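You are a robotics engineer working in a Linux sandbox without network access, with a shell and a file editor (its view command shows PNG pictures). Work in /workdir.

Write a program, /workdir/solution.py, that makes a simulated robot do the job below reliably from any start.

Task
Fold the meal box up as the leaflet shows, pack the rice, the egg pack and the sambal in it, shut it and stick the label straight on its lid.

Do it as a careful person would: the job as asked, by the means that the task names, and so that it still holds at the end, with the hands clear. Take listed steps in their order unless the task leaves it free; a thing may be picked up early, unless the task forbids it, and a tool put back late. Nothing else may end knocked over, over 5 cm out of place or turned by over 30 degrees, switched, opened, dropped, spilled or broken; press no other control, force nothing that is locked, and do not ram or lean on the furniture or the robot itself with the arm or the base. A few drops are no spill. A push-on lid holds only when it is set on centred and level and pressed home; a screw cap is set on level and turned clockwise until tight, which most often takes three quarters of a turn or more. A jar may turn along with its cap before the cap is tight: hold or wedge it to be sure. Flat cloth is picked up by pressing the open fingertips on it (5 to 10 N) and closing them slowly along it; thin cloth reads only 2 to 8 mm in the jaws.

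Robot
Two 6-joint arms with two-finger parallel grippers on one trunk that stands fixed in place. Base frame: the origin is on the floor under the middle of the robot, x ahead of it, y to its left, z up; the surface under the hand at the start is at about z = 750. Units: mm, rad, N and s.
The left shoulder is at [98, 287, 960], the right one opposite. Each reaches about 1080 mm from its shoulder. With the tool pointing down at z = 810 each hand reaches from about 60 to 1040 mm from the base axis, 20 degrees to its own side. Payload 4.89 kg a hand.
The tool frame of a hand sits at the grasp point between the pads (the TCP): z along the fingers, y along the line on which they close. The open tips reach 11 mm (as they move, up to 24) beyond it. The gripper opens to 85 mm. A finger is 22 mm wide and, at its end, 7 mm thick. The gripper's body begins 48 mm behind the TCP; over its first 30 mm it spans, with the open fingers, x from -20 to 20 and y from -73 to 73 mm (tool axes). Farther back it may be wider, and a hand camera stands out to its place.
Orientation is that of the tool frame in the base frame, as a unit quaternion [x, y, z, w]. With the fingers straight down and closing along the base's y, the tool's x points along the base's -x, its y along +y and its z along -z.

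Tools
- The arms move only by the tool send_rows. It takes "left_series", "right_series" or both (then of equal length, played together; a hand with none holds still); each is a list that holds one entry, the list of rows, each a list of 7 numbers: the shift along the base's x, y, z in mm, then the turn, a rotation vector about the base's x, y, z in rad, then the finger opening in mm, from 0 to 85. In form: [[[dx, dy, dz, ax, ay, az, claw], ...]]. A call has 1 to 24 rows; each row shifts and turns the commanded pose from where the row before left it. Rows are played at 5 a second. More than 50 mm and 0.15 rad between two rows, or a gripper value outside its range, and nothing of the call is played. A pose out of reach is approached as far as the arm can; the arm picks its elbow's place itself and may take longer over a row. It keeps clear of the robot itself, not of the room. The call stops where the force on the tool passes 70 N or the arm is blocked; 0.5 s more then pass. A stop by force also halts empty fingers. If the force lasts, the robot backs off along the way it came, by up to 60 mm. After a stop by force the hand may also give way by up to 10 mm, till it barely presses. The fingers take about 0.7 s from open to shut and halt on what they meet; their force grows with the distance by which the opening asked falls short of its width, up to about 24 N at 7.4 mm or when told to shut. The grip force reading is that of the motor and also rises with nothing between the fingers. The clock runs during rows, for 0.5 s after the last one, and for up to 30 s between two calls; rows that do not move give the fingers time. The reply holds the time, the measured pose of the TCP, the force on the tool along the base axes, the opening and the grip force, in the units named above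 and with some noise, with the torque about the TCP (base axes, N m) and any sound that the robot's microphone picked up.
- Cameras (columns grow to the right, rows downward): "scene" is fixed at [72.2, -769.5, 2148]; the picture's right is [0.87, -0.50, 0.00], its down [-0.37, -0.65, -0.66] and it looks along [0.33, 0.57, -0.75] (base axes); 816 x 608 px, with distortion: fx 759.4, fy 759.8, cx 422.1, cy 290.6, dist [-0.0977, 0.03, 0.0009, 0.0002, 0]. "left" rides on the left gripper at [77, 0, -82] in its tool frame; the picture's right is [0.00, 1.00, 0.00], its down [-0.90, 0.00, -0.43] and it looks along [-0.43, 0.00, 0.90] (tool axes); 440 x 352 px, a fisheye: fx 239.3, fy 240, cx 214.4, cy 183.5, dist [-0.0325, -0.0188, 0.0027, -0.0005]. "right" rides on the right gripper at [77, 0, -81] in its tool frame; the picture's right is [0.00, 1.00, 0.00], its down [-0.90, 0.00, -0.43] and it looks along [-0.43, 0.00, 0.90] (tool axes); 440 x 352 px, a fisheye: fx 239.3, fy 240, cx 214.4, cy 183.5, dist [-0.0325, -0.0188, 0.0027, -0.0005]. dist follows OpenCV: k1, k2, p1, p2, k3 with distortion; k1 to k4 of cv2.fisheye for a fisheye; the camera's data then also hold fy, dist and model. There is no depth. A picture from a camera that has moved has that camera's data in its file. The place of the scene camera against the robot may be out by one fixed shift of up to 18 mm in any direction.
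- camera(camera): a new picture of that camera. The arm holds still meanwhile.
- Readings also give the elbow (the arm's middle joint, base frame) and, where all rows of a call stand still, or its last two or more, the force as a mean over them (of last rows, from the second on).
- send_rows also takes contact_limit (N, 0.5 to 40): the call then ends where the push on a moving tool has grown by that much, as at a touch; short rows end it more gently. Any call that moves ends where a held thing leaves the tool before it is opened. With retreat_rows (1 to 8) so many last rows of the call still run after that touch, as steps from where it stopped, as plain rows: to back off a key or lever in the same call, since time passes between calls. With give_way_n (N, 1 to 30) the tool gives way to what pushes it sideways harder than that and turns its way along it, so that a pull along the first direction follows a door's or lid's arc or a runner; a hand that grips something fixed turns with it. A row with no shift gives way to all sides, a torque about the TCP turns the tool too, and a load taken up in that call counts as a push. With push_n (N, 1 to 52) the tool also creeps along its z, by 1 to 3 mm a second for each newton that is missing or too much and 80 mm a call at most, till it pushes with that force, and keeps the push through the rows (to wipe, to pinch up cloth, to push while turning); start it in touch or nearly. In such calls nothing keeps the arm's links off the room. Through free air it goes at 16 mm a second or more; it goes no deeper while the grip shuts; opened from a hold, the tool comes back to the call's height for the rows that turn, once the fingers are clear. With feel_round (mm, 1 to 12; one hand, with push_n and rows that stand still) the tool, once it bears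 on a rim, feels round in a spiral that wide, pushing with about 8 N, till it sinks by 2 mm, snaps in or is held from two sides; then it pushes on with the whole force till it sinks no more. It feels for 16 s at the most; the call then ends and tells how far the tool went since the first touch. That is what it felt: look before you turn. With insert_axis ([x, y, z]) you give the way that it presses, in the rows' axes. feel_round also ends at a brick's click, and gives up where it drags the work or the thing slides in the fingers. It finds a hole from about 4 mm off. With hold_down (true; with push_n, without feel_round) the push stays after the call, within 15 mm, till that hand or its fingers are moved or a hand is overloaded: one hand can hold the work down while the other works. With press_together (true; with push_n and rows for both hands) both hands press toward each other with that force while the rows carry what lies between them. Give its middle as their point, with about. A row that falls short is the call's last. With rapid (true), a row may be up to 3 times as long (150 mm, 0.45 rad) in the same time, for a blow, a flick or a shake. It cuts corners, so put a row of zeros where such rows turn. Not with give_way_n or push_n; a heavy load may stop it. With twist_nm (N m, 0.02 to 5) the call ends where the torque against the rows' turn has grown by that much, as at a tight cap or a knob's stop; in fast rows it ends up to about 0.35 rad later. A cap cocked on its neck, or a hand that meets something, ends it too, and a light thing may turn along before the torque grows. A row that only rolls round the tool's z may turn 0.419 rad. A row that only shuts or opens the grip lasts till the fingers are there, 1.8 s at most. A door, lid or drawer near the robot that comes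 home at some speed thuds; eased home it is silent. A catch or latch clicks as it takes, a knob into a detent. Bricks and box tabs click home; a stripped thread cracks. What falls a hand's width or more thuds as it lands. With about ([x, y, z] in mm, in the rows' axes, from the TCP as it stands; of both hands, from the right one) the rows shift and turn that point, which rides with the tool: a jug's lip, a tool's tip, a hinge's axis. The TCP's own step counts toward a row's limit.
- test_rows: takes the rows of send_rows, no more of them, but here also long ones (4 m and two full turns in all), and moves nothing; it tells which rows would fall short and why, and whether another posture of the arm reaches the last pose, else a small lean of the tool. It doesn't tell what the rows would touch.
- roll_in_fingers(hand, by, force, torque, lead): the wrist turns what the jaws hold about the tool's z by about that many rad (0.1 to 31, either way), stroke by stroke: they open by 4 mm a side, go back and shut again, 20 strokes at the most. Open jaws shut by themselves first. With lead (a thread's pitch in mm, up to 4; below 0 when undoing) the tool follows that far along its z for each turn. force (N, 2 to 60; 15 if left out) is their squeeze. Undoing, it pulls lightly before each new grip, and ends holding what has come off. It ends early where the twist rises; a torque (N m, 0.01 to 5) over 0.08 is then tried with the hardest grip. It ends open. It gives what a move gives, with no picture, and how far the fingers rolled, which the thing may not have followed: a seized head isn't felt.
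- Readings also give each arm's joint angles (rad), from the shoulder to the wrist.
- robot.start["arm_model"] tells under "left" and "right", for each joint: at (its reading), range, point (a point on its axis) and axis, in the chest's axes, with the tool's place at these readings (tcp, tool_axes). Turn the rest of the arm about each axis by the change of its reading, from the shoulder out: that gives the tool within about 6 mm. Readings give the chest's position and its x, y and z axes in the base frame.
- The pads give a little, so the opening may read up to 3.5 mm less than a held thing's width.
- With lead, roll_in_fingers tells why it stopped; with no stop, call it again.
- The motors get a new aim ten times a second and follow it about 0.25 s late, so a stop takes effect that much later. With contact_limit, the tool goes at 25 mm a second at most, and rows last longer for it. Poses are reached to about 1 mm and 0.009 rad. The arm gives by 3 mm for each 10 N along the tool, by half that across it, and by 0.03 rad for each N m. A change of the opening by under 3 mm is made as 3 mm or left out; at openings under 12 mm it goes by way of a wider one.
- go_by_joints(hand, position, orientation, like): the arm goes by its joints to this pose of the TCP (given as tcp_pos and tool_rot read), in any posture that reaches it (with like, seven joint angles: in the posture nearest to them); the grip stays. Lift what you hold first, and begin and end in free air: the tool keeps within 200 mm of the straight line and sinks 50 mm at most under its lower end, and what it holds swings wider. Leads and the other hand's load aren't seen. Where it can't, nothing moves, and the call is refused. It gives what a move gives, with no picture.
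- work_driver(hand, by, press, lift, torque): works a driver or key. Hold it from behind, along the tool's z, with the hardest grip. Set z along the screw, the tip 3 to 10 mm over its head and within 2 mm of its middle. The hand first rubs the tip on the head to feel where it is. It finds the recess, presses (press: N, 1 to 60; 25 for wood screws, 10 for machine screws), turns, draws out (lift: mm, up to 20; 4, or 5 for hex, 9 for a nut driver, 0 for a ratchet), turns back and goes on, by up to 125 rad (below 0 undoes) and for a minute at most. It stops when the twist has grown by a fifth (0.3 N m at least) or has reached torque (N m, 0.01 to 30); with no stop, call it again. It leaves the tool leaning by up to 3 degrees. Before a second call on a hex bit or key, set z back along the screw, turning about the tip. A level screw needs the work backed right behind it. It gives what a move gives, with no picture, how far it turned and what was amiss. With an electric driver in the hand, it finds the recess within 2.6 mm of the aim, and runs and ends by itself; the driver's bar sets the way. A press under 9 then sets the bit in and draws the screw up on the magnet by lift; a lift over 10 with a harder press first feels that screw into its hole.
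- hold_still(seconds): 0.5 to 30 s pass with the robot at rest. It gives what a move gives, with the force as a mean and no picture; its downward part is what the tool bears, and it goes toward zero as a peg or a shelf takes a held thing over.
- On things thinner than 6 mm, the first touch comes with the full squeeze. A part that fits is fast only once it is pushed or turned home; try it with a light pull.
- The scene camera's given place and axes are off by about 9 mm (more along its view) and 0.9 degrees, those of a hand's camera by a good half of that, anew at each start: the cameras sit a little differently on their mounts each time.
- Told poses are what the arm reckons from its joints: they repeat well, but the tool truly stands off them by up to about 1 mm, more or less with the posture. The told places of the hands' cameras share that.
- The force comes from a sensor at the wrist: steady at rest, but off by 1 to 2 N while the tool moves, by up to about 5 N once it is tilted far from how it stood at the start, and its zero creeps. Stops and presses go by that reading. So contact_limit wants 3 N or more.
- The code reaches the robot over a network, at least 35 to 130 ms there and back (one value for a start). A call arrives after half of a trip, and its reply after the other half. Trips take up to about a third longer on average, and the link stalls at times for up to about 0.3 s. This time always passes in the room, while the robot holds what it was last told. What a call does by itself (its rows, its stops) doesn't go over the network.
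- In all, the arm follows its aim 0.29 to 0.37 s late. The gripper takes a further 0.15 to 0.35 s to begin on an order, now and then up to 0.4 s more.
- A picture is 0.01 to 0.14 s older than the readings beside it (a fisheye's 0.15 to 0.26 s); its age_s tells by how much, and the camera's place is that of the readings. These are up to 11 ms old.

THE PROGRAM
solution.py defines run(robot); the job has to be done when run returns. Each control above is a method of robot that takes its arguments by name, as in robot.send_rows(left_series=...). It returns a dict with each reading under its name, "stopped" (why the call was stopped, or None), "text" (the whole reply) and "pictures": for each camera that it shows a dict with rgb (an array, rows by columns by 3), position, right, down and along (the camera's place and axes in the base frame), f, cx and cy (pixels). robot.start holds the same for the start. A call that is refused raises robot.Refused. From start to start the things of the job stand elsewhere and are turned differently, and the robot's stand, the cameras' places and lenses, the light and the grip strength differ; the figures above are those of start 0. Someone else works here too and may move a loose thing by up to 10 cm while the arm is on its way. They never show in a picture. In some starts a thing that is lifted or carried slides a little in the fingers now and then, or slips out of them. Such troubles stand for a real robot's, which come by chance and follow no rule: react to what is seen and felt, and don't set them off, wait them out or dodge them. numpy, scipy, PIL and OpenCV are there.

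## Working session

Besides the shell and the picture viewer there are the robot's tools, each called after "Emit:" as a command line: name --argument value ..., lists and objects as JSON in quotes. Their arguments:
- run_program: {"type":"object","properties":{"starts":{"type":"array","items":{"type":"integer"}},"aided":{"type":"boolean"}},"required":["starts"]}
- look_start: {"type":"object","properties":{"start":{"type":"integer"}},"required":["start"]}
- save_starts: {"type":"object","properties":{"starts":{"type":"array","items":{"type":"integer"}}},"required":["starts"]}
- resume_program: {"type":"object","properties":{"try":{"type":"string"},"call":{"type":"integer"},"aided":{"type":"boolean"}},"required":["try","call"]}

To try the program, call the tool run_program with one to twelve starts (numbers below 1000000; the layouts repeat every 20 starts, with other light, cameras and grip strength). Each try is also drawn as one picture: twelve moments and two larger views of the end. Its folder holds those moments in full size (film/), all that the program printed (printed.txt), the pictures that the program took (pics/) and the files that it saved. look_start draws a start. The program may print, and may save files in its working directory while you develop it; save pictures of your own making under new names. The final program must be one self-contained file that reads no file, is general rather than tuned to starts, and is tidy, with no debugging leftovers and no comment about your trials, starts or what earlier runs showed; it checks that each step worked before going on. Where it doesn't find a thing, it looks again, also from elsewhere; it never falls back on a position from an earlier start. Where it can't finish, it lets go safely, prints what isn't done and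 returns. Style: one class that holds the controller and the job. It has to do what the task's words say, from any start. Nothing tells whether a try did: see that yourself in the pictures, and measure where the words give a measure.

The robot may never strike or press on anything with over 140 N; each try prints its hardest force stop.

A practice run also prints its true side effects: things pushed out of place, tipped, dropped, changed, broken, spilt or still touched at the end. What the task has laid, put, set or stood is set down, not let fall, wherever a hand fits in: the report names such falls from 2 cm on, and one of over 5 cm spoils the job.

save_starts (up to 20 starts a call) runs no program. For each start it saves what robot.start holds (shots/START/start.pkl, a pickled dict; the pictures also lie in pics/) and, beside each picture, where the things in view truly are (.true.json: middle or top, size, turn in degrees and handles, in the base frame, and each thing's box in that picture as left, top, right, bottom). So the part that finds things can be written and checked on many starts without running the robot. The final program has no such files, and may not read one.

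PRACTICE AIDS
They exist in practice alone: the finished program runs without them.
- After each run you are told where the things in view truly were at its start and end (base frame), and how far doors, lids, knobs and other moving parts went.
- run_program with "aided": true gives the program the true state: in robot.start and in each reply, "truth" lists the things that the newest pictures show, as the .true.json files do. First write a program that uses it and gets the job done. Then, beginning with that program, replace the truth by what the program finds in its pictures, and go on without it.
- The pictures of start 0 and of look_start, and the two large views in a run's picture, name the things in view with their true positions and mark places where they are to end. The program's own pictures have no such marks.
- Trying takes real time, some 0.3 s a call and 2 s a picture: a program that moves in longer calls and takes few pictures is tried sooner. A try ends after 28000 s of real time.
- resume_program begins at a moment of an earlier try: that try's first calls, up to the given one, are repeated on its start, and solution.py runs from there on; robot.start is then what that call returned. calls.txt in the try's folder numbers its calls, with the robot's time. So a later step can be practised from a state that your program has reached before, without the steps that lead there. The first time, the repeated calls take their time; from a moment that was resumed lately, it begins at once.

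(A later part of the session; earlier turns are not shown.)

Emit:
run_program --starts '[609,611,612,613,614,615,616,618,628,639,627,620]' --aided false

```text
start 609: the program ran to its end; ended at 914 s after 593 calls; force stops 0; side effects: none; picture: runs/082_start609/film.png
truly, at the start (base frame, mm): meal box middle [561.0, -30.0, 751.0], turned -74.0 degrees; rice middle [478.0, 290.0, 768.0], turned -58.0 degrees; meal box inside top [565.0, -29.0, 753.0], turned -74.0 degrees; egg pack middle [550.0, 335.0, 768.0], turned -58.0 degrees; sambal middle [618.0, 377.0, 767.0], turned -58.0 degrees; label middle [641.0, -390.0, 825.0], turned -103.0 degrees; meal box right front ear middle [502.0, -173.0, 751.0], turned to -0.0 degrees (shut 90.0, open 0.0); meal box right outer wall middle [598.0, -160.0, 751.0], turned to -0.0 degrees (shut 90.0, open 0.0); meal box right wall top middle [608.0, -198.0, 751.0], turned to 0.0 degrees (shut 90.0, open 0.0); meal board middle [555.0, 337.0, 765.0], turned -58.0 degrees; meal box right inner wall middle [619.0, -236.0, 751.0], turned to 0.0 degrees (shut 90.0, open 0.0); meal box front wall middle [468.0, -56.0, 751.0], turned to 0.0 degrees (shut 90.0, open 0.0); meal box right back ear middle [686.0, -122.0, 751.0], turned to 0.0 degrees (shut 90.0, open 0.0); meal box left lid wing middle [716.0, 132.0, 751.0], turned to 0.0 degrees (shut 90.0, open 0.0); meal box back wall middle [655.0, -4.0, 751.0], turned to -0.0 degrees (shut 90.0, open 0.0); meal box left back ear middle [620.0, 114.0, 751.0], turned to 0.0 degrees (shut 90.0, open 0.0)
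truly, at the end (base frame, mm): label middle [560.0, -100.0, 824.0], turned -90.0 degrees; meal box left wall top middle [561.0, 15.0, 824.0], turned to 92.3 degrees (shut 90.0, open 0.0); meal box right wall top middle [560.0, -176.0, 824.0], turned to 92.9 degrees (shut 90.0, open 0.0); meal box left outer wall middle [561.0, 18.0, 788.0], turned to 89.6 degrees (shut 90.0, open 0.0); meal box right outer wall middle [560.0, -179.0, 788.0], turned to 89.6 degrees (shut 90.0, open 0.0); meal box left lid wing middle [562.0, 7.0, 795.0], turned to 89.2 degrees (shut 90.0, open 0.0); meal box right lid wing middle [562.0, -168.0, 795.0], turned to 89.2 degrees (shut 90.0, open 0.0); meal box left inner wall middle [561.0, 11.0, 788.0], turned to 87.1 degrees (shut 90.0, open 0.0); meal box right inner wall middle [560.0, -172.0, 788.0], turned to 86.5 degrees (shut 90.0, open 0.0); label feeder middle [677.0, -399.0, 787.0], turned -103.0 degrees; meal box lid middle [561.0, -80.0, 822.0], turned to 91.5 degrees (shut 90.0, open 0.0); meal board middle [555.0, 337.0, 765.0], turned -58.0 degrees; meal box front wall middle [499.0, -80.0, 788.0], turned to 89.4 degrees (shut 90.0, open 0.0)
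truly, parts that move: meal box right front ear turns from 90 (shut) to 0 (open) degrees: -0 at the start, -27.8 to 153.6 on the way, 89.5 at the end; meal box right outer wall turns from 90 (shut) to 0 (open) degrees: -0 at the start, -0.3 to 90.4 on the way, 89.6 at the end; meal box right wall top turns from 90 (shut) to 0 (open) degrees: 0 at the start, -0.6 to 94.3 on the way, 92.9 at the end; meal box right inner wall turns from 90 (shut) to 0 (open) degrees: 0 at the start, 0 to 136.3 on the way, 86.5 at the end; meal box front wall turns from 90 (shut) to 0 (open) degrees: 0 at the start, 0 to 148.3 on the way, 89.4 at the end; meal box right back ear turns from 90 (shut) to 0 (open) degrees: 0 at the start, -44.1 to 150.8 on the way, 89.6 at the end; meal box left lid wing turns from 90 (shut) to 0 (open) degrees: 0 at the start, 0 to 151.2 on the way, 89.2 at the end; meal box back wall turns from 90 (shut) to 0 (open) degrees: -0 at the start, -0 to 152.8 on the way, 90.8 at the end
Trouble (pack the rice): the rice is not held well
Trouble (pack the rice): the rice has been moved
Trouble (pack the egg pack): the egg pack has been moved
The label lies 1 mm and 0.4 degrees from its place.
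The box is packed, shut and labelled.

start 611: the program ran to its end; ended at 829 s after 546 calls; force stops 0; side effects: none; picture: runs/082_start611/film.png
truly, at the start (base frame, mm): meal box middle [505.0, -77.0, 751.0], turned -127.0 degrees; rice middle [556.0, 254.0, 768.0], turned 48.0 degrees; meal box inside top [508.0, -80.0, 753.0], turned -127.0 degrees; egg pack middle [492.0, 311.0, 768.0], turned 48.0 degrees; sambal middle [432.0, 364.0, 767.0], turned 48.0 degrees; label middle [624.0, -431.0, 825.0], turned -84.0 degrees; meal board middle [489.0, 314.0, 765.0], turned 48.0 degrees; meal box right lid wing middle [591.0, -284.0, 751.0], turned to 0.0 degrees (shut 90.0, open 0.0); meal box right back ear middle [509.0, -232.0, 751.0], turned to 0.0 degrees (shut 90.0, open 0.0); meal box lid middle [659.0, -192.0, 751.0], turned to -0.0 degrees (shut 90.0, open 0.0); meal box back wall middle [583.0, -135.0, 751.0], turned to -0.0 degrees (shut 90.0, open 0.0); label feeder middle [661.0, -427.0, 787.0], turned -84.0 degrees; meal box tuck flap middle [733.0, -247.0, 751.0], turned to -0.0 degrees (shut 90.0, open 0.0); meal box left front ear middle [501.0, 78.0, 751.0], turned to -0.0 degrees (shut 90.0, open 0.0); meal box left inner wall middle [633.0, 94.0, 751.0], turned to 0.0 degrees (shut 90.0, open 0.0); meal box right outer wall middle [424.0, -186.0, 751.0], turned to -0.0 degrees (shut 90.0, open 0.0)
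truly, at the end (base frame, mm): label middle [513.0, -131.0, 824.0], turned -90.0 degrees; meal box left wall top middle [510.0, -17.0, 824.0], turned to 92.1 degrees (shut 90.0, open 0.0); meal box right wall top middle [512.0, -207.0, 824.0], turned to 93.0 degrees (shut 90.0, open 0.0); meal box left outer wall middle [510.0, -13.0, 788.0], turned to 89.6 degrees (shut 90.0, open 0.0); meal box left lid wing middle [512.0, -25.0, 795.0], turned to 89.2 degrees (shut 90.0, open 0.0); meal box right outer wall middle [512.0, -211.0, 788.0], turned to 89.6 degrees (shut 90.0, open 0.0); meal box left inner wall middle [510.0, -21.0, 788.0], turned to 87.3 degrees (shut 90.0, open 0.0); meal box right lid wing middle [514.0, -199.0, 795.0], turned to 89.2 degrees (shut 90.0, open 0.0); meal box right inner wall middle [512.0, -203.0, 788.0], turned to 86.4 degrees (shut 90.0, open 0.0); label feeder middle [661.0, -427.0, 787.0], turned -84.0 degrees; meal box lid middle [511.0, -112.0, 822.0], turned to 91.5 degrees (shut 90.0, open 0.0); meal board middle [489.0, 314.0, 765.0], turned 48.0 degrees; meal box front wall middle [450.0, -113.0, 788.0], turned to 89.4 degrees (shut 90.0, open 0.0); meal box tuck flap middle [453.0, -113.0, 787.0], turned to 88.1 degrees (shut 90.0, open 0.0)
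truly, parts that move: meal box right lid wing turns from 90 (shut) to 0 (open) degrees: 0 at the start, 0 to 148.9 on the way, 89.2 at the end; meal box right back ear turns from 90 (shut) to 0 (open) degrees: 0 at the start, -44.3 to 147.6 on the way, 89.6 at the end; meal box lid turns from 90 (shut) to 0 (open) degrees: -0 at the start, -1.3 to 91.5 on the way, 91.5 at the end; meal box back wall turns from 90 (shut) to 0 (open) degrees: -0 at the start, -0 to 152.9 on the way, 90.8 at the end; meal box tuck flap turns from 90 (shut) to 0 (open) degrees: -0 at the start, -0.8 to 119.3 on the way, 88.1 at the end; meal box left front ear turns from 90 (shut) to 0 (open) degrees: -0 at the start, -30.2 to 152.2 on the way, 89.5 at the end; meal box left inner wall turns from 90 (shut) to 0 (open) degrees: 0 at the start, 0 to 137.3 on the way, 87.3 at the end; meal box right outer wall turns from 90 (shut) to 0 (open) degrees: -0 at the start, -0.1 to 90.3 on the way, 89.6 at the end
The label lies 1 mm and 0.9 degrees from its place.
The box is packed, shut and labelled.

start 612: the program ran to its end; ended at 748 s after 501 calls; force stops 0; side effects: none; picture: runs/082_start612/film.png
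truly, at the start (base frame, mm): meal box middle [535.0, 25.0, 751.0], turned -100.0 degrees; rice middle [653.0, 402.0, 768.0], turned 75.0 degrees; meal box inside top [539.0, 24.0, 753.0], turned -100.0 degrees; egg pack middle [571.0, 424.0, 768.0], turned 75.0 degrees; sambal middle [494.0, 445.0, 767.0], turned 75.0 degrees; label middle [678.0, -277.0, 825.0], turned -104.0 degrees; meal board middle [566.0, 426.0, 765.0], turned 75.0 degrees; meal box right outer wall middle [513.0, -108.0, 751.0], turned to -0.0 degrees (shut 90.0, open 0.0); meal box right back ear middle [609.0, -112.0, 751.0], turned to 0.0 degrees (shut 90.0, open 0.0); meal box right wall top middle [506.0, -148.0, 751.0], turned to 0.0 degrees (shut 90.0, open 0.0); meal box right inner wall middle [500.0, -186.0, 751.0], turned to 0.0 degrees (shut 90.0, open 0.0); meal box back wall middle [631.0, 9.0, 751.0], turned to -0.0 degrees (shut 90.0, open 0.0); meal box right front ear middle [421.0, -80.0, 751.0], turned to -0.0 degrees (shut 90.0, open 0.0); meal box right lid wing middle [706.0, -120.0, 751.0], turned to 0.0 degrees (shut 90.0, open 0.0); meal box front wall middle [440.0, 41.0, 751.0], turned to 0.0 degrees (shut 90.0, open 0.0); meal box left inner wall middle [571.0, 236.0, 751.0], turned to 0.0 degrees (shut 90.0, open 0.0)
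truly, at the end (base frame, mm): label middle [541.0, 25.0, 824.0], turned -92.0 degrees; meal box left wall top middle [544.0, 138.0, 824.0], turned to 90.9 degrees (shut 90.0, open 0.0); meal box right wall top middle [535.0, -52.0, 824.0], turned to 93.0 degrees (shut 90.0, open 0.0); meal box left outer wall middle [544.0, 141.0, 788.0], turned to 89.6 degrees (shut 90.0, open 0.0); meal box right outer wall middle [535.0, -55.0, 788.0], turned to 89.6 degrees (shut 90.0, open 0.0); meal box left lid wing middle [545.0, 130.0, 795.0], turned to 89.2 degrees (shut 90.0, open 0.0); meal box right lid wing middle [537.0, -44.0, 795.0], turned to 89.2 degrees (shut 90.0, open 0.0); meal box left inner wall middle [543.0, 134.0, 788.0], turned to 88.6 degrees (shut 90.0, open 0.0); meal box right inner wall middle [535.0, -48.0, 788.0], turned to 86.5 degrees (shut 90.0, open 0.0); meal board middle [566.0, 426.0, 765.0], turned 75.0 degrees; meal box lid middle [540.0, 43.0, 822.0], turned to 91.5 degrees (shut 90.0, open 0.0); label feeder middle [714.0, -286.0, 787.0], turned -104.0 degrees; meal box front wall middle [479.0, 46.0, 788.0], turned to 89.4 degrees (shut 90.0, open 0.0)
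truly, parts that move: meal box right outer wall turns from 90 (shut) to 0 (open) degrees: -0 at the start, -0.1 to 90.3 on the way, 89.6 at the end; meal box right back ear turns from 90 (shut) to 0 (open) degrees: 0 at the start, -38.5 to 149.2 on the way, 89.6 at the end; meal box right wall top turns from 90 (shut) to 0 (open) degrees: 0 at the start, -0.6 to 94.3 on the way, 93 at the end; meal box right inner wall turns from 90 (shut) to 0 (open) degrees: 0 at the start, 0 to 136.6 on the way, 86.5 at the end; meal box back wall turns from 90 (shut) to 0 (open) degrees: -0 at the start, -0 to 151.3 on the way, 90.8 at the end; meal box right front ear turns from 90 (shut) to 0 (open) degrees: -0 at the start, -10 to 151 on the way, 89.5 at the end; meal box right lid wing turns from 90 (shut) to 0 (open) degrees: 0 at the start, 0 to 149.4 on the way, 89.2 at the end; meal box front wall turns from 90 (shut) to 0 (open) degrees: 0 at the start, 0 to 148.6 on the way, 89.4 at the end
The label lies 3 mm and 0.2 degrees from its place.
The box is packed, shut and labelled.

start 613: the program ran to its end; ended at 818 s after 519 calls; force stops 0; side effects: none; picture: runs/082_start613/film.png
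truly, at the start (base frame, mm): meal box middle [404.0, 126.0, 751.0], turned -97.0 degrees; rice middle [576.0, 403.0, 768.0], turned -91.0 degrees; meal box inside top [408.0, 126.0, 753.0], turned -97.0 degrees; egg pack middle [661.0, 401.0, 768.0], turned -91.0 degrees; sambal middle [741.0, 399.0, 767.0], turned -91.0 degrees; label middle [600.0, -230.0, 825.0], turned -116.0 degrees; meal box right lid wing middle [582.0, -10.0, 751.0], turned to 0.0 degrees (shut 90.0, open 0.0); meal box right back ear middle [485.0, -6.0, 751.0], turned to 0.0 degrees (shut 90.0, open 0.0); meal box lid middle [595.0, 104.0, 751.0], turned to -0.0 degrees (shut 90.0, open 0.0); meal box back wall middle [500.0, 115.0, 751.0], turned to -0.0 degrees (shut 90.0, open 0.0); meal box tuck flap middle [686.0, 94.0, 751.0], turned to -0.0 degrees (shut 90.0, open 0.0); meal box right outer wall middle [388.0, -8.0, 751.0], turned to -0.0 degrees (shut 90.0, open 0.0); meal box left inner wall middle [428.0, 339.0, 751.0], turned to 0.0 degrees (shut 90.0, open 0.0); meal box right wall top middle [384.0, -48.0, 751.0], turned to 0.0 degrees (shut 90.0, open 0.0); meal box left wall top middle [424.0, 300.0, 751.0], turned to 0.0 degrees (shut 90.0, open 0.0); meal box right inner wall middle [379.0, -87.0, 751.0], turned to 0.0 degrees (shut 90.0, open 0.0)
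truly, at the end (base frame, mm): label middle [509.0, 22.0, 824.0], turned -90.0 degrees; meal box right wall top middle [509.0, -53.0, 824.0], turned to 93.3 degrees (shut 90.0, open 0.0); meal box left wall top middle [509.0, 137.0, 825.0], turned to 87.3 degrees (shut 90.0, open 0.0); meal box right outer wall middle [509.0, -56.0, 788.0], turned to 89.6 degrees (shut 90.0, open 0.0); label feeder middle [634.0, -246.0, 787.0], turned -116.0 degrees; meal box left outer wall middle [509.0, 141.0, 788.0], turned to 89.6 degrees (shut 90.0, open 0.0); meal box left lid wing middle [510.0, 130.0, 795.0], turned to 89.2 degrees (shut 90.0, open 0.0); meal box right inner wall middle [509.0, -49.0, 788.0], turned to 86.1 degrees (shut 90.0, open 0.0); meal box left inner wall middle [509.0, 134.0, 789.0], turned to 92.2 degrees (shut 90.0, open 0.0); meal box lid middle [509.0, 42.0, 822.0], turned to 91.5 degrees (shut 90.0, open 0.0); meal board middle [666.0, 401.0, 765.0], turned -91.0 degrees; meal box front wall middle [448.0, 42.0, 788.0], turned to 89.4 degrees (shut 90.0, open 0.0)
truly, parts that move: meal box right lid wing turns from 90 (shut) to 0 (open) degrees: 0 at the start, 0 to 148 on the way, 89.2 at the end; meal box right back ear turns from 90 (shut) to 0 (open) degrees: 0 at the start, -45.1 to 148.9 on the way, 89.6 at the end; meal box lid turns from 90 (shut) to 0 (open) degrees: -0 at the start, -0.5 to 91.5 on the way, 91.5 at the end; meal box back wall turns from 90 (shut) to 0 (open) degrees: -0 at the start, -0 to 153.1 on the way, 90.8 at the end; meal box tuck flap turns from 90 (shut) to 0 (open) degrees: -0 at the start, -1.7 to 126.7 on the way, 88.1 at the end; meal box right outer wall turns from 90 (shut) to 0 (open) degrees: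 -0 at the start, -0 to 90.3 on the way, 89.6 at the end; meal box left inner wall turns from 90 (shut) to 0 (open) degrees: 0 at the start, 0 to 135.9 on the way, 92.2 at the end; meal box right wall top turns from 90 (shut) to 0 (open) degrees: 0 at the start, -0.6 to 94.3 on the way, 93.3 at the end
The label lies 0 mm and 0.2 degrees from its place.
The box is packed, shut and labelled.

start 614: the program ran to its end; ended at 814 s after 513 calls; force stops 0; side effects: none; picture: runs/082_start614/film.png
truly, at the start (base frame, mm): meal box middle [546.0, -25.0, 751.0], turned -63.0 degrees; rice middle [682.0, 287.0, 768.0], turned -7.0 degrees; meal box inside top [549.0, -23.0, 753.0], turned -63.0 degrees; egg pack middle [692.0, 371.0, 768.0], turned -7.0 degrees; sambal middle [702.0, 450.0, 767.0], turned -7.0 degrees; label middle [680.0, -339.0, 825.0], turned -69.0 degrees; meal board middle [693.0, 376.0, 765.0], turned -7.0 degrees; meal box right outer wall middle [607.0, -145.0, 751.0], turned to -0.0 degrees (shut 90.0, open 0.0); meal box right front ear middle [516.0, -177.0, 751.0], turned to -0.0 degrees (shut 90.0, open 0.0); meal box front wall middle [460.0, -69.0, 751.0], turned to 0.0 degrees (shut 90.0, open 0.0); meal box right wall top middle [625.0, -181.0, 751.0], turned to 0.0 degrees (shut 90.0, open 0.0); meal box left lid wing middle [666.0, 164.0, 751.0], turned to 0.0 degrees (shut 90.0, open 0.0); meal box right back ear middle [686.0, -91.0, 751.0], turned to 0.0 degrees (shut 90.0, open 0.0); meal box back wall middle [632.0, 19.0, 751.0], turned to -0.0 degrees (shut 90.0, open 0.0); meal box right inner wall middle [643.0, -216.0, 751.0], turned to 0.0 degrees (shut 90.0, open 0.0); meal box left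 front ear middle [405.0, 41.0, 751.0], turned to -0.0 degrees (shut 90.0, open 0.0)
truly, at the end (base frame, mm): label middle [526.0, -62.0, 824.0], turned -91.0 degrees; meal box left wall top middle [529.0, 55.0, 824.0], turned to 92.8 degrees (shut 90.0, open 0.0); meal box right wall top middle [523.0, -135.0, 824.0], turned to 93.0 degrees (shut 90.0, open 0.0); meal box left outer wall middle [529.0, 58.0, 788.0], turned to 89.6 degrees (shut 90.0, open 0.0); meal box right outer wall middle [523.0, -139.0, 788.0], turned to 89.6 degrees (shut 90.0, open 0.0); meal box left lid wing middle [530.0, 47.0, 795.0], turned to 89.2 degrees (shut 90.0, open 0.0); meal box right lid wing middle [525.0, -128.0, 795.0], turned to 89.2 degrees (shut 90.0, open 0.0); meal box left inner wall middle [529.0, 51.0, 788.0], turned to 86.6 degrees (shut 90.0, open 0.0); meal box right inner wall middle [523.0, -132.0, 788.0], turned to 86.4 degrees (shut 90.0, open 0.0); label feeder middle [714.0, -326.0, 787.0], turned -69.0 degrees; meal box lid middle [526.0, -40.0, 822.0], turned to 91.5 degrees (shut 90.0, open 0.0); meal box front wall middle [465.0, -38.0, 788.0], turned to 89.4 degrees (shut 90.0, open 0.0); meal box tuck flap middle [468.0, -38.0, 787.0], turned to 88.1 degrees (shut 90.0, open 0.0); meal box back wall middle [586.0, -42.0, 788.0], turned to 90.8 degrees (shut 90.0, open 0.0); meal board middle [693.0, 376.0, 765.0], turned -7.0 degrees
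truly, parts that move: meal box right outer wall turns from 90 (shut) to 0 (open) degrees: -0 at the start, -0.3 to 90.4 on the way, 89.6 at the end; meal box right front ear turns from 90 (shut) to 0 (open) degrees: -0 at the start, -28.5 to 150.9 on the way, 89.5 at the end; meal box front wall turns from 90 (shut) to 0 (open) degrees: 0 at the start, 0 to 148.9 on the way, 89.4 at the end; meal box right wall top turns from 90 (shut) to 0 (open) degrees: 0 at the start, -0.5 to 94.3 on the way, 93 at the end; meal box left lid wing turns from 90 (shut) to 0 (open) degrees: 0 at the start, 0 to 151.9 on the way, 89.2 at the end; meal box right back ear turns from 90 (shut) to 0 (open) degrees: 0 at the start, -39.3 to 148.5 on the way, 89.6 at the end; meal box back wall turns from 90 (shut) to 0 (open) degrees: -0 at the start, -0 to 151.5 on the way, 90.8 at the end; meal box right inner wall turns from 90 (shut) to 0 (open) degrees: 0 at the start, 0 to 136.5 on the way, 86.4 at the end
The label lies 1 mm and 0.0 degrees from its place.
The box is packed, shut and labelled.

start 615: the program ran to its end; ended at 776 s after 498 calls; force stops 0; side effects: none; picture: runs/082_start615/film.png
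truly, at the start (base frame, mm): meal box middle [546.0, 10.0, 751.0], turned -82.0 degrees; rice middle [755.0, 401.0, 768.0], turned 80.0 degrees; meal box inside top [550.0, 10.0, 753.0], turned -82.0 degrees; egg pack middle [671.0, 415.0, 768.0], turned 80.0 degrees; sambal middle [592.0, 429.0, 767.0], turned 80.0 degrees; label middle [632.0, -329.0, 825.0], turned -74.0 degrees; meal box left inner wall middle [517.0, 222.0, 751.0], turned to 0.0 degrees (shut 90.0, open 0.0); meal board middle [666.0, 416.0, 765.0], turned 80.0 degrees; meal box left wall top middle [522.0, 183.0, 751.0], turned to 0.0 degrees (shut 90.0, open 0.0); meal box left outer wall middle [527.0, 144.0, 751.0], turned to -0.0 degrees (shut 90.0, open 0.0); meal box left back ear middle [624.0, 144.0, 751.0], turned to 0.0 degrees (shut 90.0, open 0.0); meal box right outer wall middle [565.0, -124.0, 751.0], turned to -0.0 degrees (shut 90.0, open 0.0); meal box right wall top middle [570.0, -163.0, 751.0], turned to 0.0 degrees (shut 90.0, open 0.0); meal box right inner wall middle [575.0, -202.0, 751.0], turned to 0.0 degrees (shut 90.0, open 0.0); meal box right front ear middle [468.0, -124.0, 751.0], turned to -0.0 degrees (shut 90.0, open 0.0); meal box left front ear middle [435.0, 118.0, 751.0], turned to -0.0 degrees (shut 90.0, open 0.0)
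truly, at the end (base frame, mm): label middle [537.0, 20.0, 824.0], turned -89.0 degrees; meal box right wall top middle [538.0, -55.0, 824.0], turned to 93.1 degrees (shut 90.0, open 0.0); meal box left wall top middle [532.0, 135.0, 824.0], turned to 92.3 degrees (shut 90.0, open 0.0); meal box right outer wall middle [538.0, -58.0, 788.0], turned to 89.6 degrees (shut 90.0, open 0.0); meal box left outer wall middle [532.0, 139.0, 788.0], turned to 89.6 degrees (shut 90.0, open 0.0); meal box left lid wing middle [534.0, 128.0, 795.0], turned to 89.2 degrees (shut 90.0, open 0.0); meal box left inner wall middle [532.0, 131.0, 788.0], turned to 87.1 degrees (shut 90.0, open 0.0); meal box right inner wall middle [538.0, -51.0, 788.0], turned to 86.3 degrees (shut 90.0, open 0.0); label feeder middle [667.0, -318.0, 787.0], turned -74.0 degrees; meal box lid middle [535.0, 40.0, 822.0], turned to 91.5 degrees (shut 90.0, open 0.0); meal board middle [666.0, 416.0, 765.0], turned 80.0 degrees; meal box front wall middle [474.0, 38.0, 788.0], turned to 89.4 degrees (shut 90.0, open 0.0)
truly, parts that move: meal box left inner wall turns from 90 (shut) to 0 (open) degrees: 0 at the start, 0 to 136 on the way, 87.1 at the end; meal box left wall top turns from 90 (shut) to 0 (open) degrees: 0 at the start, -0.5 to 94.3 on the way, 92.3 at the end; meal box left outer wall turns from 90 (shut) to 0 (open) degrees: -0 at the start, -0 to 90.3 on the way, 89.6 at the end; meal box left back ear turns from 90 (shut) to 0 (open) degrees: 0 at the start, -39.5 to 149 on the way, 89.6 at the end; meal box right outer wall turns from 90 (shut) to 0 (open) degrees: -0 at the start, -0.3 to 90.3 on the way, 89.6 at the end; meal box right wall top turns from 90 (shut) to 0 (open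) degrees: 0 at the start, -0.3 to 94.3 on the way, 93.1 at the end; meal box right inner wall turns from 90 (shut) to 0 (open) degrees: 0 at the start, 0 to 138 on the way, 86.3 at the end; meal box right front ear turns from 90 (shut) to 0 (open) degrees: -0 at the start, -27.4 to 152.5 on the way, 89.5 at the end
The label lies 1 mm and 0.8 degrees from its place.
The box is packed, shut and labelled.

start 616: the program ran to its end; ended at 782 s after 511 calls; force stops 0; side effects: none; picture: runs/082_start616/film.png
truly, at the start (base frame, mm): meal box middle [612.0, -19.0, 751.0], turned -121.0 degrees; rice middle [686.0, 296.0, 768.0], turned 105.0 degrees; meal box inside top [615.0, -21.0, 753.0], turned -121.0 degrees; egg pack middle [604.0, 273.0, 768.0], turned 105.0 degrees; sambal middle [527.0, 252.0, 767.0], turned 105.0 degrees; label middle [622.0, -443.0, 825.0], turned -91.0 degrees; meal board middle [600.0, 272.0, 765.0], turned 105.0 degrees; meal box left front ear middle [593.0, 135.0, 751.0], turned to -0.0 degrees (shut 90.0, open 0.0); meal box left inner wall middle [722.0, 165.0, 751.0], turned to 0.0 degrees (shut 90.0, open 0.0); meal box left wall top middle [702.0, 131.0, 751.0], turned to 0.0 degrees (shut 90.0, open 0.0); meal box right wall top middle [522.0, -169.0, 751.0], turned to 0.0 degrees (shut 90.0, open 0.0); meal box right outer wall middle [542.0, -135.0, 751.0], turned to -0.0 degrees (shut 90.0, open 0.0); meal box left outer wall middle [681.0, 97.0, 751.0], turned to -0.0 degrees (shut 90.0, open 0.0); meal box right inner wall middle [502.0, -203.0, 751.0], turned to 0.0 degrees (shut 90.0, open 0.0); meal box right back ear middle [631.0, -173.0, 751.0], turned to 0.0 degrees (shut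 90.0, open 0.0); meal box right front ear middle [467.0, -74.0, 751.0], turned to -0.0 degrees (shut 90.0, open 0.0)
truly, at the end (base frame, mm): label middle [639.0, -31.0, 824.0], turned -90.0 degrees; meal box right wall top middle [638.0, -107.0, 825.0], turned to 88.1 degrees (shut 90.0, open 0.0); meal box left wall top middle [639.0, 84.0, 825.0], turned to 88.9 degrees (shut 90.0, open 0.0); meal board middle [600.0, 272.0, 765.0], turned 105.0 degrees; meal box right outer wall middle [638.0, -110.0, 788.0], turned to 89.6 degrees (shut 90.0, open 0.0); meal box left outer wall middle [639.0, 87.0, 788.0], turned to 89.6 degrees (shut 90.0, open 0.0); meal box right lid wing middle [639.0, -99.0, 795.0], turned to 89.2 degrees (shut 90.0, open 0.0); meal box right inner wall middle [638.0, -103.0, 789.0], turned to 91.4 degrees (shut 90.0, open 0.0); meal box left inner wall middle [639.0, 80.0, 789.0], turned to 90.5 degrees (shut 90.0, open 0.0); label feeder middle [659.0, -444.0, 787.0], turned -91.0 degrees; meal box lid middle [639.0, -12.0, 822.0], turned to 91.5 degrees (shut 90.0, open 0.0); meal box front wall middle [577.0, -11.0, 788.0], turned to 89.4 degrees (shut 90.0, open 0.0)
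truly, parts that move: meal box left front ear turns from 90 (shut) to 0 (open) degrees: -0 at the start, -27.8 to 150.4 on the way, 89.5 at the end; meal box left inner wall turns from 90 (shut) to 0 (open) degrees: 0 at the start, 0 to 136.8 on the way, 90.5 at the end; meal box left wall top turns from 90 (shut) to 0 (open) degrees: 0 at the start, -0.5 to 91 on the way, 88.9 at the end; meal box right wall top turns from 90 (shut) to 0 (open) degrees: 0 at the start, -0.6 to 89.4 on the way, 88.1 at the end; meal box right outer wall turns from 90 (shut) to 0 (open) degrees: -0 at the start, -0 to 90.4 on the way, 89.6 at the end; meal box left outer wall turns from 90 (shut) to 0 (open) degrees: -0 at the start, -0.2 to 90.3 on the way, 89.6 at the end; meal box right inner wall turns from 90 (shut) to 0 (open) degrees: 0 at the start, 0 to 136.3 on the way, 91.4 at the end; meal box right back ear turns from 90 (shut) to 0 (open) degrees: 0 at the start, -39.9 to 150.4 on the way, 89.5 at the end
The label lies 1 mm and 0.3 degrees from its place.
The box is packed, shut and labelled.

start 618: the program ran to its end; ended at 659 s after 436 calls; force stops 0; side effects: none; picture: runs/082_start618/film.png
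truly, at the start (base frame, mm): meal box middle [601.0, -41.0, 751.0], turned -89.0 degrees; rice middle [749.0, 355.0, 768.0], turned 111.0 degrees; meal box inside top [605.0, -41.0, 753.0], turned -89.0 degrees; egg pack middle [670.0, 325.0, 768.0], turned 111.0 degrees; sambal middle [595.0, 296.0, 767.0], turned 111.0 degrees; label middle [636.0, -407.0, 825.0], turned -90.0 degrees; meal box right outer wall middle [604.0, -176.0, 751.0], turned to -0.0 degrees (shut 90.0, open 0.0); meal box right wall top middle [605.0, -216.0, 751.0], turned to 0.0 degrees (shut 90.0, open 0.0); meal box right front ear middle [508.0, -166.0, 751.0], turned to -0.0 degrees (shut 90.0, open 0.0); meal box right inner wall middle [606.0, -256.0, 751.0], turned to 0.0 degrees (shut 90.0, open 0.0); meal box right back ear middle [699.0, -161.0, 751.0], turned to 0.0 degrees (shut 90.0, open 0.0); meal box front wall middle [504.0, -44.0, 751.0], turned to 0.0 degrees (shut 90.0, open 0.0); meal board middle [665.0, 323.0, 765.0], turned 111.0 degrees; meal box back wall middle [698.0, -39.0, 751.0], turned to -0.0 degrees (shut 90.0, open 0.0); meal box right lid wing middle [796.0, -152.0, 751.0], turned to 0.0 degrees (shut 90.0, open 0.0); label feeder middle [673.0, -407.0, 787.0], turned -90.0 degrees
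truly, at the end (base frame, mm): meal box middle [602.0, 20.0, 751.0], turned -90.0 degrees; rice middle [620.0, 73.0, 763.0], turned 180.0 degrees; meal box inside top [606.0, 20.0, 753.0], turned -90.0 degrees; egg pack middle [670.0, 325.0, 768.0], turned 111.0 degrees; sambal middle [595.0, 296.0, 767.0], turned 111.0 degrees; label middle [636.0, -407.0, 825.0], turned -90.0 degrees; meal box left lid wing middle [659.0, 134.0, 883.0], turned to 0.2 degrees (shut 90.0, open 0.0); meal box right lid wing middle [659.0, -95.0, 883.0], turned to 0.8 degrees (shut 90.0, open 0.0); meal box left wall top middle [601.0, 115.0, 824.0], turned to 93.3 degrees (shut 90.0, open 0.0); meal box right wall top middle [602.0, -75.0, 825.0], turned to 89.8 degrees (shut 90.0, open 0.0); meal box left outer wall middle [601.0, 118.0, 788.0], turned to 89.6 degrees (shut 90.0, open 0.0); meal box right outer wall middle [602.0, -79.0, 788.0], turned to 89.6 degrees (shut 90.0, open 0.0); meal box tuck flap middle [655.0, 20.0, 975.0], turned to -1.3 degrees (shut 90.0, open 0.0); meal box left inner wall middle [601.0, 111.0, 788.0], turned to 86.1 degrees (shut 90.0, open 0.0); meal board middle [665.0, 323.0, 765.0], turned 111.0 degrees; meal box right inner wall middle [602.0, -72.0, 789.0], turned to 89.6 degrees (shut 90.0, open 0.0)
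truly, parts that move: meal box right outer wall turns from 90 (shut) to 0 (open) degrees: -0 at the start, -0 to 90.4 on the way, 89.6 at the end; meal box right wall top turns from 90 (shut) to 0 (open) degrees: 0 at the start, -0.6 to 90.8 on the way, 89.8 at the end; meal box right front ear turns from 90 (shut) to 0 (open) degrees: -0 at the start, -10.1 to 151.8 on the way, 89.5 at the end; meal box right inner wall turns from 90 (shut) to 0 (open) degrees: 0 at the start, 0 to 136.3 on the way, 89.6 at the end; meal box right back ear turns from 90 (shut) to 0 (open) degrees: 0 at the start, -37.9 to 148.6 on the way, 89.5 at the end; meal box front wall turns from 90 (shut) to 0 (open) degrees: 0 at the start, 0 to 148.6 on the way, 89.2 at the end; meal box back wall turns from 90 (shut) to 0 (open) degrees: -0 at the start, -0 to 151.2 on the way, 89.1 at the end; meal box right lid wing turns from 90 (shut) to 0 (open) degrees: 0 at the start, 0 to 10.4 on the way, 0.8 at the end
Trouble (pack the egg pack): the egg pack has been moved
Trouble (pack the egg pack): the egg pack has been moved
Trouble (pack the egg pack): the egg pack has been moved
Trouble (pack the egg pack): the egg pack has been moved
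Trouble (pack the egg pack): the egg pack has been moved
Trouble (pack the egg pack): the egg pack has been moved
Not done: pack the egg pack; pack the sambal; fold the left wing; fold the right wing; fold the tuck flap; shut the lid; stick the label on.

start 628: the program ran to its end; ended at 788 s after 500 calls; force stops 0; side effects: none; picture: runs/082_start628/film.png
truly, at the start (base frame, mm): meal box middle [515.0, 74.0, 751.0], turned -90.0 degrees; rice middle [590.0, 389.0, 768.0], turned -111.0 degrees; meal box inside top [519.0, 74.0, 753.0], turned -90.0 degrees; egg pack middle [669.0, 359.0, 768.0], turned -111.0 degrees; sambal middle [744.0, 330.0, 767.0], turned -111.0 degrees; label middle [596.0, -317.0, 825.0], turned -68.0 degrees; meal box right wall top middle [514.0, -101.0, 751.0], turned to 0.0 degrees (shut 90.0, open 0.0); meal box right outer wall middle [514.0, -61.0, 751.0], turned to -0.0 degrees (shut 90.0, open 0.0); meal box right inner wall middle [513.0, -140.0, 751.0], turned to 0.0 degrees (shut 90.0, open 0.0); meal box right back ear middle [610.0, -49.0, 751.0], turned to 0.0 degrees (shut 90.0, open 0.0); meal box right front ear middle [418.0, -48.0, 751.0], turned to -0.0 degrees (shut 90.0, open 0.0); meal box left inner wall middle [516.0, 288.0, 751.0], turned to 0.0 degrees (shut 90.0, open 0.0); meal box right lid wing middle [706.0, -41.0, 751.0], turned to 0.0 degrees (shut 90.0, open 0.0); meal box back wall middle [612.0, 73.0, 751.0], turned to -0.0 degrees (shut 90.0, open 0.0); label feeder middle [630.0, -303.0, 787.0], turned -68.0 degrees; meal box left wall top middle [516.0, 249.0, 751.0], turned to 0.0 degrees (shut 90.0, open 0.0)
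truly, at the end (base frame, mm): label middle [519.0, -3.0, 824.0], turned -96.0 degrees; meal box left wall top middle [530.0, 110.0, 825.0], turned to 89.5 degrees (shut 90.0, open 0.0); meal box right wall top middle [511.0, -79.0, 824.0], turned to 93.1 degrees (shut 90.0, open 0.0); meal box left outer wall middle [530.0, 114.0, 788.0], turned to 89.6 degrees (shut 90.0, open 0.0); meal box right outer wall middle [511.0, -82.0, 788.0], turned to 89.6 degrees (shut 90.0, open 0.0); meal box left lid wing middle [531.0, 103.0, 795.0], turned to 89.2 degrees (shut 90.0, open 0.0); meal box right lid wing middle [514.0, -71.0, 795.0], turned to 89.2 degrees (shut 90.0, open 0.0); meal box left inner wall middle [530.0, 107.0, 789.0], turned to 90.0 degrees (shut 90.0, open 0.0); meal box right inner wall middle [512.0, -75.0, 788.0], turned to 86.3 degrees (shut 90.0, open 0.0); label feeder middle [630.0, -303.0, 787.0], turned -68.0 degrees; meal board middle [674.0, 357.0, 765.0], turned -111.0 degrees; meal box lid middle [521.0, 16.0, 822.0], turned to 91.5 degrees (shut 90.0, open 0.0); meal box front wall middle [460.0, 22.0, 788.0], turned to 89.4 degrees (shut 90.0, open 0.0); meal box tuck flap middle [463.0, 21.0, 787.0], turned to 88.1 degrees (shut 90.0, open 0.0); meal box back wall middle [580.0, 10.0, 788.0], turned to 90.8 degrees (shut 90.0, open 0.0)
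truly, parts that move: meal box right wall top turns from 90 (shut) to 0 (open) degrees: 0 at the start, -0.6 to 94.4 on the way, 93.1 at the end; meal box right outer wall turns from 90 (shut) to 0 (open) degrees: -0 at the start, -0.3 to 90.3 on the way, 89.6 at the end; meal box right inner wall turns from 90 (shut) to 0 (open) degrees: 0 at the start, 0 to 135.5 on the way, 86.3 at the end; meal box right back ear turns from 90 (shut) to 0 (open) degrees: 0 at the start, -42.4 to 149.8 on the way, 89.6 at the end; meal box right front ear turns from 90 (shut) to 0 (open) degrees: -0 at the start, -11.4 to 152.1 on the way, 89.5 at the end; meal box left inner wall turns from 90 (shut) to 0 (open) degrees: 0 at the start, 0 to 137 on the way, 90 at the end; meal box right lid wing turns from 90 (shut) to 0 (open) degrees: 0 at the start, 0 to 152.4 on the way, 89.2 at the end; meal box back wall turns from 90 (shut) to 0 (open) degrees: -0 at the start, -0 to 152.4 on the way, 90.8 at the end
The label lies 2 mm and 0.5 degrees from its place.
The box is packed, shut and labelled.

start 639: the program ran to its end; ended at 818 s after 509 calls; force stops 0; side effects: none; picture: runs/082_start639/film.png
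truly, at the start (base frame, mm): meal box middle [464.0, -44.0, 751.0], turned -54.0 degrees; rice middle [730.0, 308.0, 768.0], turned 96.0 degrees; meal box inside top [467.0, -41.0, 753.0], turned -54.0 degrees; egg pack middle [645.0, 299.0, 768.0], turned 96.0 degrees; sambal middle [566.0, 290.0, 767.0], turned 96.0 degrees; label middle [548.0, -435.0, 825.0], turned -88.0 degrees; meal box right wall top middle [566.0, -186.0, 751.0], turned to 0.0 degrees (shut 90.0, open 0.0); meal box right inner wall middle [589.0, -218.0, 751.0], turned to 0.0 degrees (shut 90.0, open 0.0); meal box right outer wall middle [543.0, -153.0, 751.0], turned to -0.0 degrees (shut 90.0, open 0.0); meal box right back ear middle [613.0, -87.0, 751.0], turned to 0.0 degrees (shut 90.0, open 0.0); meal box right lid wing middle [687.0, -25.0, 751.0], turned to 0.0 degrees (shut 90.0, open 0.0); meal box right front ear middle [457.0, -199.0, 751.0], turned to -0.0 degrees (shut 90.0, open 0.0); meal board middle [640.0, 298.0, 765.0], turned 96.0 degrees; meal box back wall middle [543.0, 13.0, 751.0], turned to -0.0 degrees (shut 90.0, open 0.0); label feeder middle [585.0, -434.0, 787.0], turned -88.0 degrees; meal box left lid wing middle [554.0, 161.0, 751.0], turned to 0.0 degrees (shut 90.0, open 0.0)
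truly, at the end (base frame, mm): label middle [549.0, -35.0, 824.0], turned -87.0 degrees; meal box right wall top middle [548.0, -109.0, 824.0], turned to 93.3 degrees (shut 90.0, open 0.0); meal box left wall top middle [542.0, 82.0, 824.0], turned to 92.6 degrees (shut 90.0, open 0.0); meal box right outer wall middle [549.0, -112.0, 788.0], turned to 89.6 degrees (shut 90.0, open 0.0); meal box left outer wall middle [542.0, 85.0, 788.0], turned to 89.6 degrees (shut 90.0, open 0.0); meal box right lid wing middle [550.0, -101.0, 795.0], turned to 89.2 degrees (shut 90.0, open 0.0); meal box left lid wing middle [544.0, 74.0, 795.0], turned to 89.2 degrees (shut 90.0, open 0.0); meal box right inner wall middle [548.0, -105.0, 788.0], turned to 86.2 degrees (shut 90.0, open 0.0); meal box left inner wall middle [543.0, 78.0, 788.0], turned to 86.9 degrees (shut 90.0, open 0.0); meal board middle [640.0, 298.0, 765.0], turned 96.0 degrees; label feeder middle [585.0, -434.0, 787.0], turned -88.0 degrees; meal box lid middle [546.0, -13.0, 822.0], turned to 91.5 degrees (shut 90.0, open 0.0); meal box front wall middle [485.0, -15.0, 788.0], turned to 89.4 degrees (shut 90.0, open 0.0)
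truly, parts that move: meal box right wall top turns from 90 (shut) to 0 (open) degrees: 0 at the start, -0.6 to 94.3 on the way, 93.3 at the end; meal box right inner wall turns from 90 (shut) to 0 (open) degrees: 0 at the start, 0 to 136.1 on the way, 86.2 at the end; meal box right outer wall turns from 90 (shut) to 0 (open) degrees: -0 at the start, -0.3 to 90.4 on the way, 89.6 at the end; meal box right back ear turns from 90 (shut) to 0 (open) degrees: 0 at the start, -43.8 to 151.9 on the way, 89.6 at the end; meal box right lid wing turns from 90 (shut) to 0 (open) degrees: 0 at the start, 0 to 148.8 on the way, 89.2 at the end; meal box right front ear turns from 90 (shut) to 0 (open) degrees: -0 at the start, -10.3 to 151.8 on the way, 89.5 at the end; meal box back wall turns from 90 (shut) to 0 (open) degrees: -0 at the start, -0 to 152.7 on the way, 90.8 at the end; meal box left lid wing turns from 90 (shut) to 0 (open) degrees: 0 at the start, 0 to 150.4 on the way, 89.2 at the end
The label lies 2 mm and 0.9 degrees from its place.
The box is packed, shut and labelled.

start 627: the program ran to its end; ended at 810 s after 532 calls; force stops 0; side effects: none; picture: runs/082_start627/film.png
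truly, at the start (base frame, mm): meal box middle [376.0, -76.0, 751.0], turned -86.0 degrees; rice middle [647.0, 336.0, 768.0], turned 163.0 degrees; meal box inside top [380.0, -76.0, 753.0], turned -86.0 degrees; egg pack middle [622.0, 255.0, 768.0], turned 163.0 degrees; sambal middle [598.0, 179.0, 767.0], turned 163.0 degrees; label middle [530.0, -462.0, 825.0], turned -79.0 degrees; meal board middle [620.0, 250.0, 765.0], turned 163.0 degrees; meal box right back ear middle [480.0, -191.0, 751.0], turned to 0.0 degrees (shut 90.0, open 0.0); meal box right lid wing middle [576.0, -177.0, 751.0], turned to 0.0 degrees (shut 90.0, open 0.0); meal box back wall middle [473.0, -70.0, 751.0], turned to -0.0 degrees (shut 90.0, open 0.0); meal box lid middle [568.0, -63.0, 751.0], turned to -0.0 degrees (shut 90.0, open 0.0); meal box right outer wall middle [385.0, -211.0, 751.0], turned to -0.0 degrees (shut 90.0, open 0.0); meal box right wall top middle [388.0, -250.0, 751.0], turned to 0.0 degrees (shut 90.0, open 0.0); meal box right inner wall middle [390.0, -290.0, 751.0], turned to 0.0 degrees (shut 90.0, open 0.0); meal box tuck flap middle [660.0, -57.0, 751.0], turned to -0.0 degrees (shut 90.0, open 0.0); meal box left lid wing middle [561.0, 51.0, 751.0], turned to 0.0 degrees (shut 90.0, open 0.0)
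truly, at the end (base frame, mm): label middle [532.0, -96.0, 824.0], turned -91.0 degrees; meal box right wall top middle [530.0, -170.0, 824.0], turned to 93.0 degrees (shut 90.0, open 0.0); meal box left wall top middle [532.0, 21.0, 824.0], turned to 90.6 degrees (shut 90.0, open 0.0); meal box right outer wall middle [530.0, -173.0, 788.0], turned to 89.6 degrees (shut 90.0, open 0.0); meal box left outer wall middle [532.0, 24.0, 788.0], turned to 89.6 degrees (shut 90.0, open 0.0); meal box left lid wing middle [534.0, 13.0, 795.0], turned to 89.2 degrees (shut 90.0, open 0.0); label feeder middle [567.0, -455.0, 787.0], turned -79.0 degrees; meal box right inner wall middle [530.0, -166.0, 788.0], turned to 86.4 degrees (shut 90.0, open 0.0); meal box left inner wall middle [532.0, 17.0, 788.0], turned to 88.8 degrees (shut 90.0, open 0.0); meal board middle [620.0, 250.0, 765.0], turned 163.0 degrees; meal box lid middle [532.0, -75.0, 822.0], turned to 91.5 degrees (shut 90.0, open 0.0); meal box front wall middle [470.0, -74.0, 788.0], turned to 89.4 degrees (shut 90.0, open 0.0); meal box leaflet middle [882.0, -105.0, 883.0], turned -88.0 degrees
truly, parts that move: meal box right back ear turns from 90 (shut) to 0 (open) degrees: 0 at the start, -43.4 to 153.8 on the way, 89.6 at the end; meal box right lid wing turns from 90 (shut) to 0 (open) degrees: 0 at the start, 0 to 151.6 on the way, 89.2 at the end; meal box back wall turns from 90 (shut) to 0 (open) degrees: -0 at the start, -0 to 152.6 on the way, 90.8 at the end; meal box lid turns from 90 (shut) to 0 (open) degrees: -0 at the start, -1.4 to 91.5 on the way, 91.5 at the end; meal box right outer wall turns from 90 (shut) to 0 (open) degrees: -0 at the start, -0 to 90.3 on the way, 89.6 at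 the end; meal box right wall top turns from 90 (shut) to 0 (open) degrees: 0 at the start, -0.1 to 94.4 on the way, 93 at the end; meal box right inner wall turns from 90 (shut) to 0 (open) degrees: 0 at the start, 0 to 137.1 on the way, 86.4 at the end; meal box tuck flap turns from 90 (shut) to 0 (open) degrees: -0 at the start, -3.5 to 120.1 on the way, 88.1 at the end
The label lies 1 mm and 0.5 degrees from its place.
The box is packed, shut and labelled.

start 620: the program ran to its end; ended at 796 s after 501 calls; force stops 0; side effects: none; picture: runs/082_start620/film.png
truly, at the start (base frame, mm): meal box middle [505.0, 119.0, 751.0], turned -92.0 degrees; rice middle [712.0, 333.0, 768.0], turned 15.0 degrees; meal box inside top [509.0, 119.0, 753.0], turned -92.0 degrees; egg pack middle [690.0, 415.0, 768.0], turned 15.0 degrees; sambal middle [670.0, 493.0, 767.0], turned 15.0 degrees; label middle [673.0, -202.0, 825.0], turned -94.0 degrees; meal box right back ear middle [596.0, -6.0, 751.0], turned to 0.0 degrees (shut 90.0, open 0.0); meal box right outer wall middle [500.0, -16.0, 751.0], turned to -0.0 degrees (shut 90.0, open 0.0); meal box right wall top middle [499.0, -56.0, 751.0], turned to 0.0 degrees (shut 90.0, open 0.0); meal box right inner wall middle [498.0, -95.0, 751.0], turned to 0.0 degrees (shut 90.0, open 0.0); meal box right lid wing middle [693.0, -2.0, 751.0], turned to 0.0 degrees (shut 90.0, open 0.0); meal box back wall middle [602.0, 116.0, 751.0], turned to -0.0 degrees (shut 90.0, open 0.0); meal board middle [689.0, 420.0, 765.0], turned 15.0 degrees; meal box right front ear middle [405.0, 0.0, 751.0], turned to -0.0 degrees (shut 90.0, open 0.0); meal box left inner wall middle [512.0, 333.0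, 751.0], turned to 0.0 degrees (shut 90.0, open 0.0); meal box lid middle [697.0, 112.0, 751.0], turned to -0.0 degrees (shut 90.0, open 0.0)
truly, at the end (base frame, mm): label middle [517.0, -19.0, 824.0], turned -91.0 degrees; meal box left wall top middle [519.0, 95.0, 825.0], turned to 89.5 degrees (shut 90.0, open 0.0); meal box right wall top middle [517.0, -96.0, 824.0], turned to 92.9 degrees (shut 90.0, open 0.0); meal box left outer wall middle [519.0, 98.0, 788.0], turned to 89.6 degrees (shut 90.0, open 0.0); meal box right outer wall middle [517.0, -99.0, 788.0], turned to 89.6 degrees (shut 90.0, open 0.0); meal box left lid wing middle [521.0, 87.0, 795.0], turned to 89.2 degrees (shut 90.0, open 0.0); meal box right lid wing middle [519.0, -88.0, 795.0], turned to 89.2 degrees (shut 90.0, open 0.0); meal box left inner wall middle [519.0, 91.0, 789.0], turned to 90.0 degrees (shut 90.0, open 0.0); meal box right inner wall middle [517.0, -92.0, 788.0], turned to 86.5 degrees (shut 90.0, open 0.0); label feeder middle [710.0, -204.0, 787.0], turned -94.0 degrees; meal box lid middle [519.0, 0.0, 822.0], turned to 91.5 degrees (shut 90.0, open 0.0); meal box front wall middle [457.0, 0.0, 788.0], turned to 89.4 degrees (shut 90.0, open 0.0); meal board middle [689.0, 420.0, 765.0], turned 15.0 degrees
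truly, parts that move: meal box right back ear turns from 90 (shut) to 0 (open) degrees: 0 at the start, -41.7 to 148.5 on the way, 89.6 at the end; meal box right outer wall turns from 90 (shut) to 0 (open) degrees: -0 at the start, -0.2 to 90.3 on the way, 89.6 at the end; meal box right wall top turns from 90 (shut) to 0 (open) degrees: 0 at the start, -0.4 to 94.2 on the way, 92.9 at the end; meal box right inner wall turns from 90 (shut) to 0 (open) degrees: 0 at the start, 0 to 136.8 on the way, 86.5 at the end; meal box right lid wing turns from 90 (shut) to 0 (open) degrees: 0 at the start, 0 to 150.8 on the way, 89.2 at the end; meal box back wall turns from 90 (shut) to 0 (open) degrees: -0 at the start, -0 to 152.2 on the way, 90.8 at the end; meal box right front ear turns from 90 (shut) to 0 (open) degrees: -0 at the start, -29.2 to 151.4 on the way, 89.5 at the end; meal box left inner wall turns from 90 (shut) to 0 (open) degrees: 0 at the start, 0 to 137.4 on the way, 90 at the end
The label lies 3 mm and 0.3 degrees from its place.
The box is packed, shut and labelled.
```

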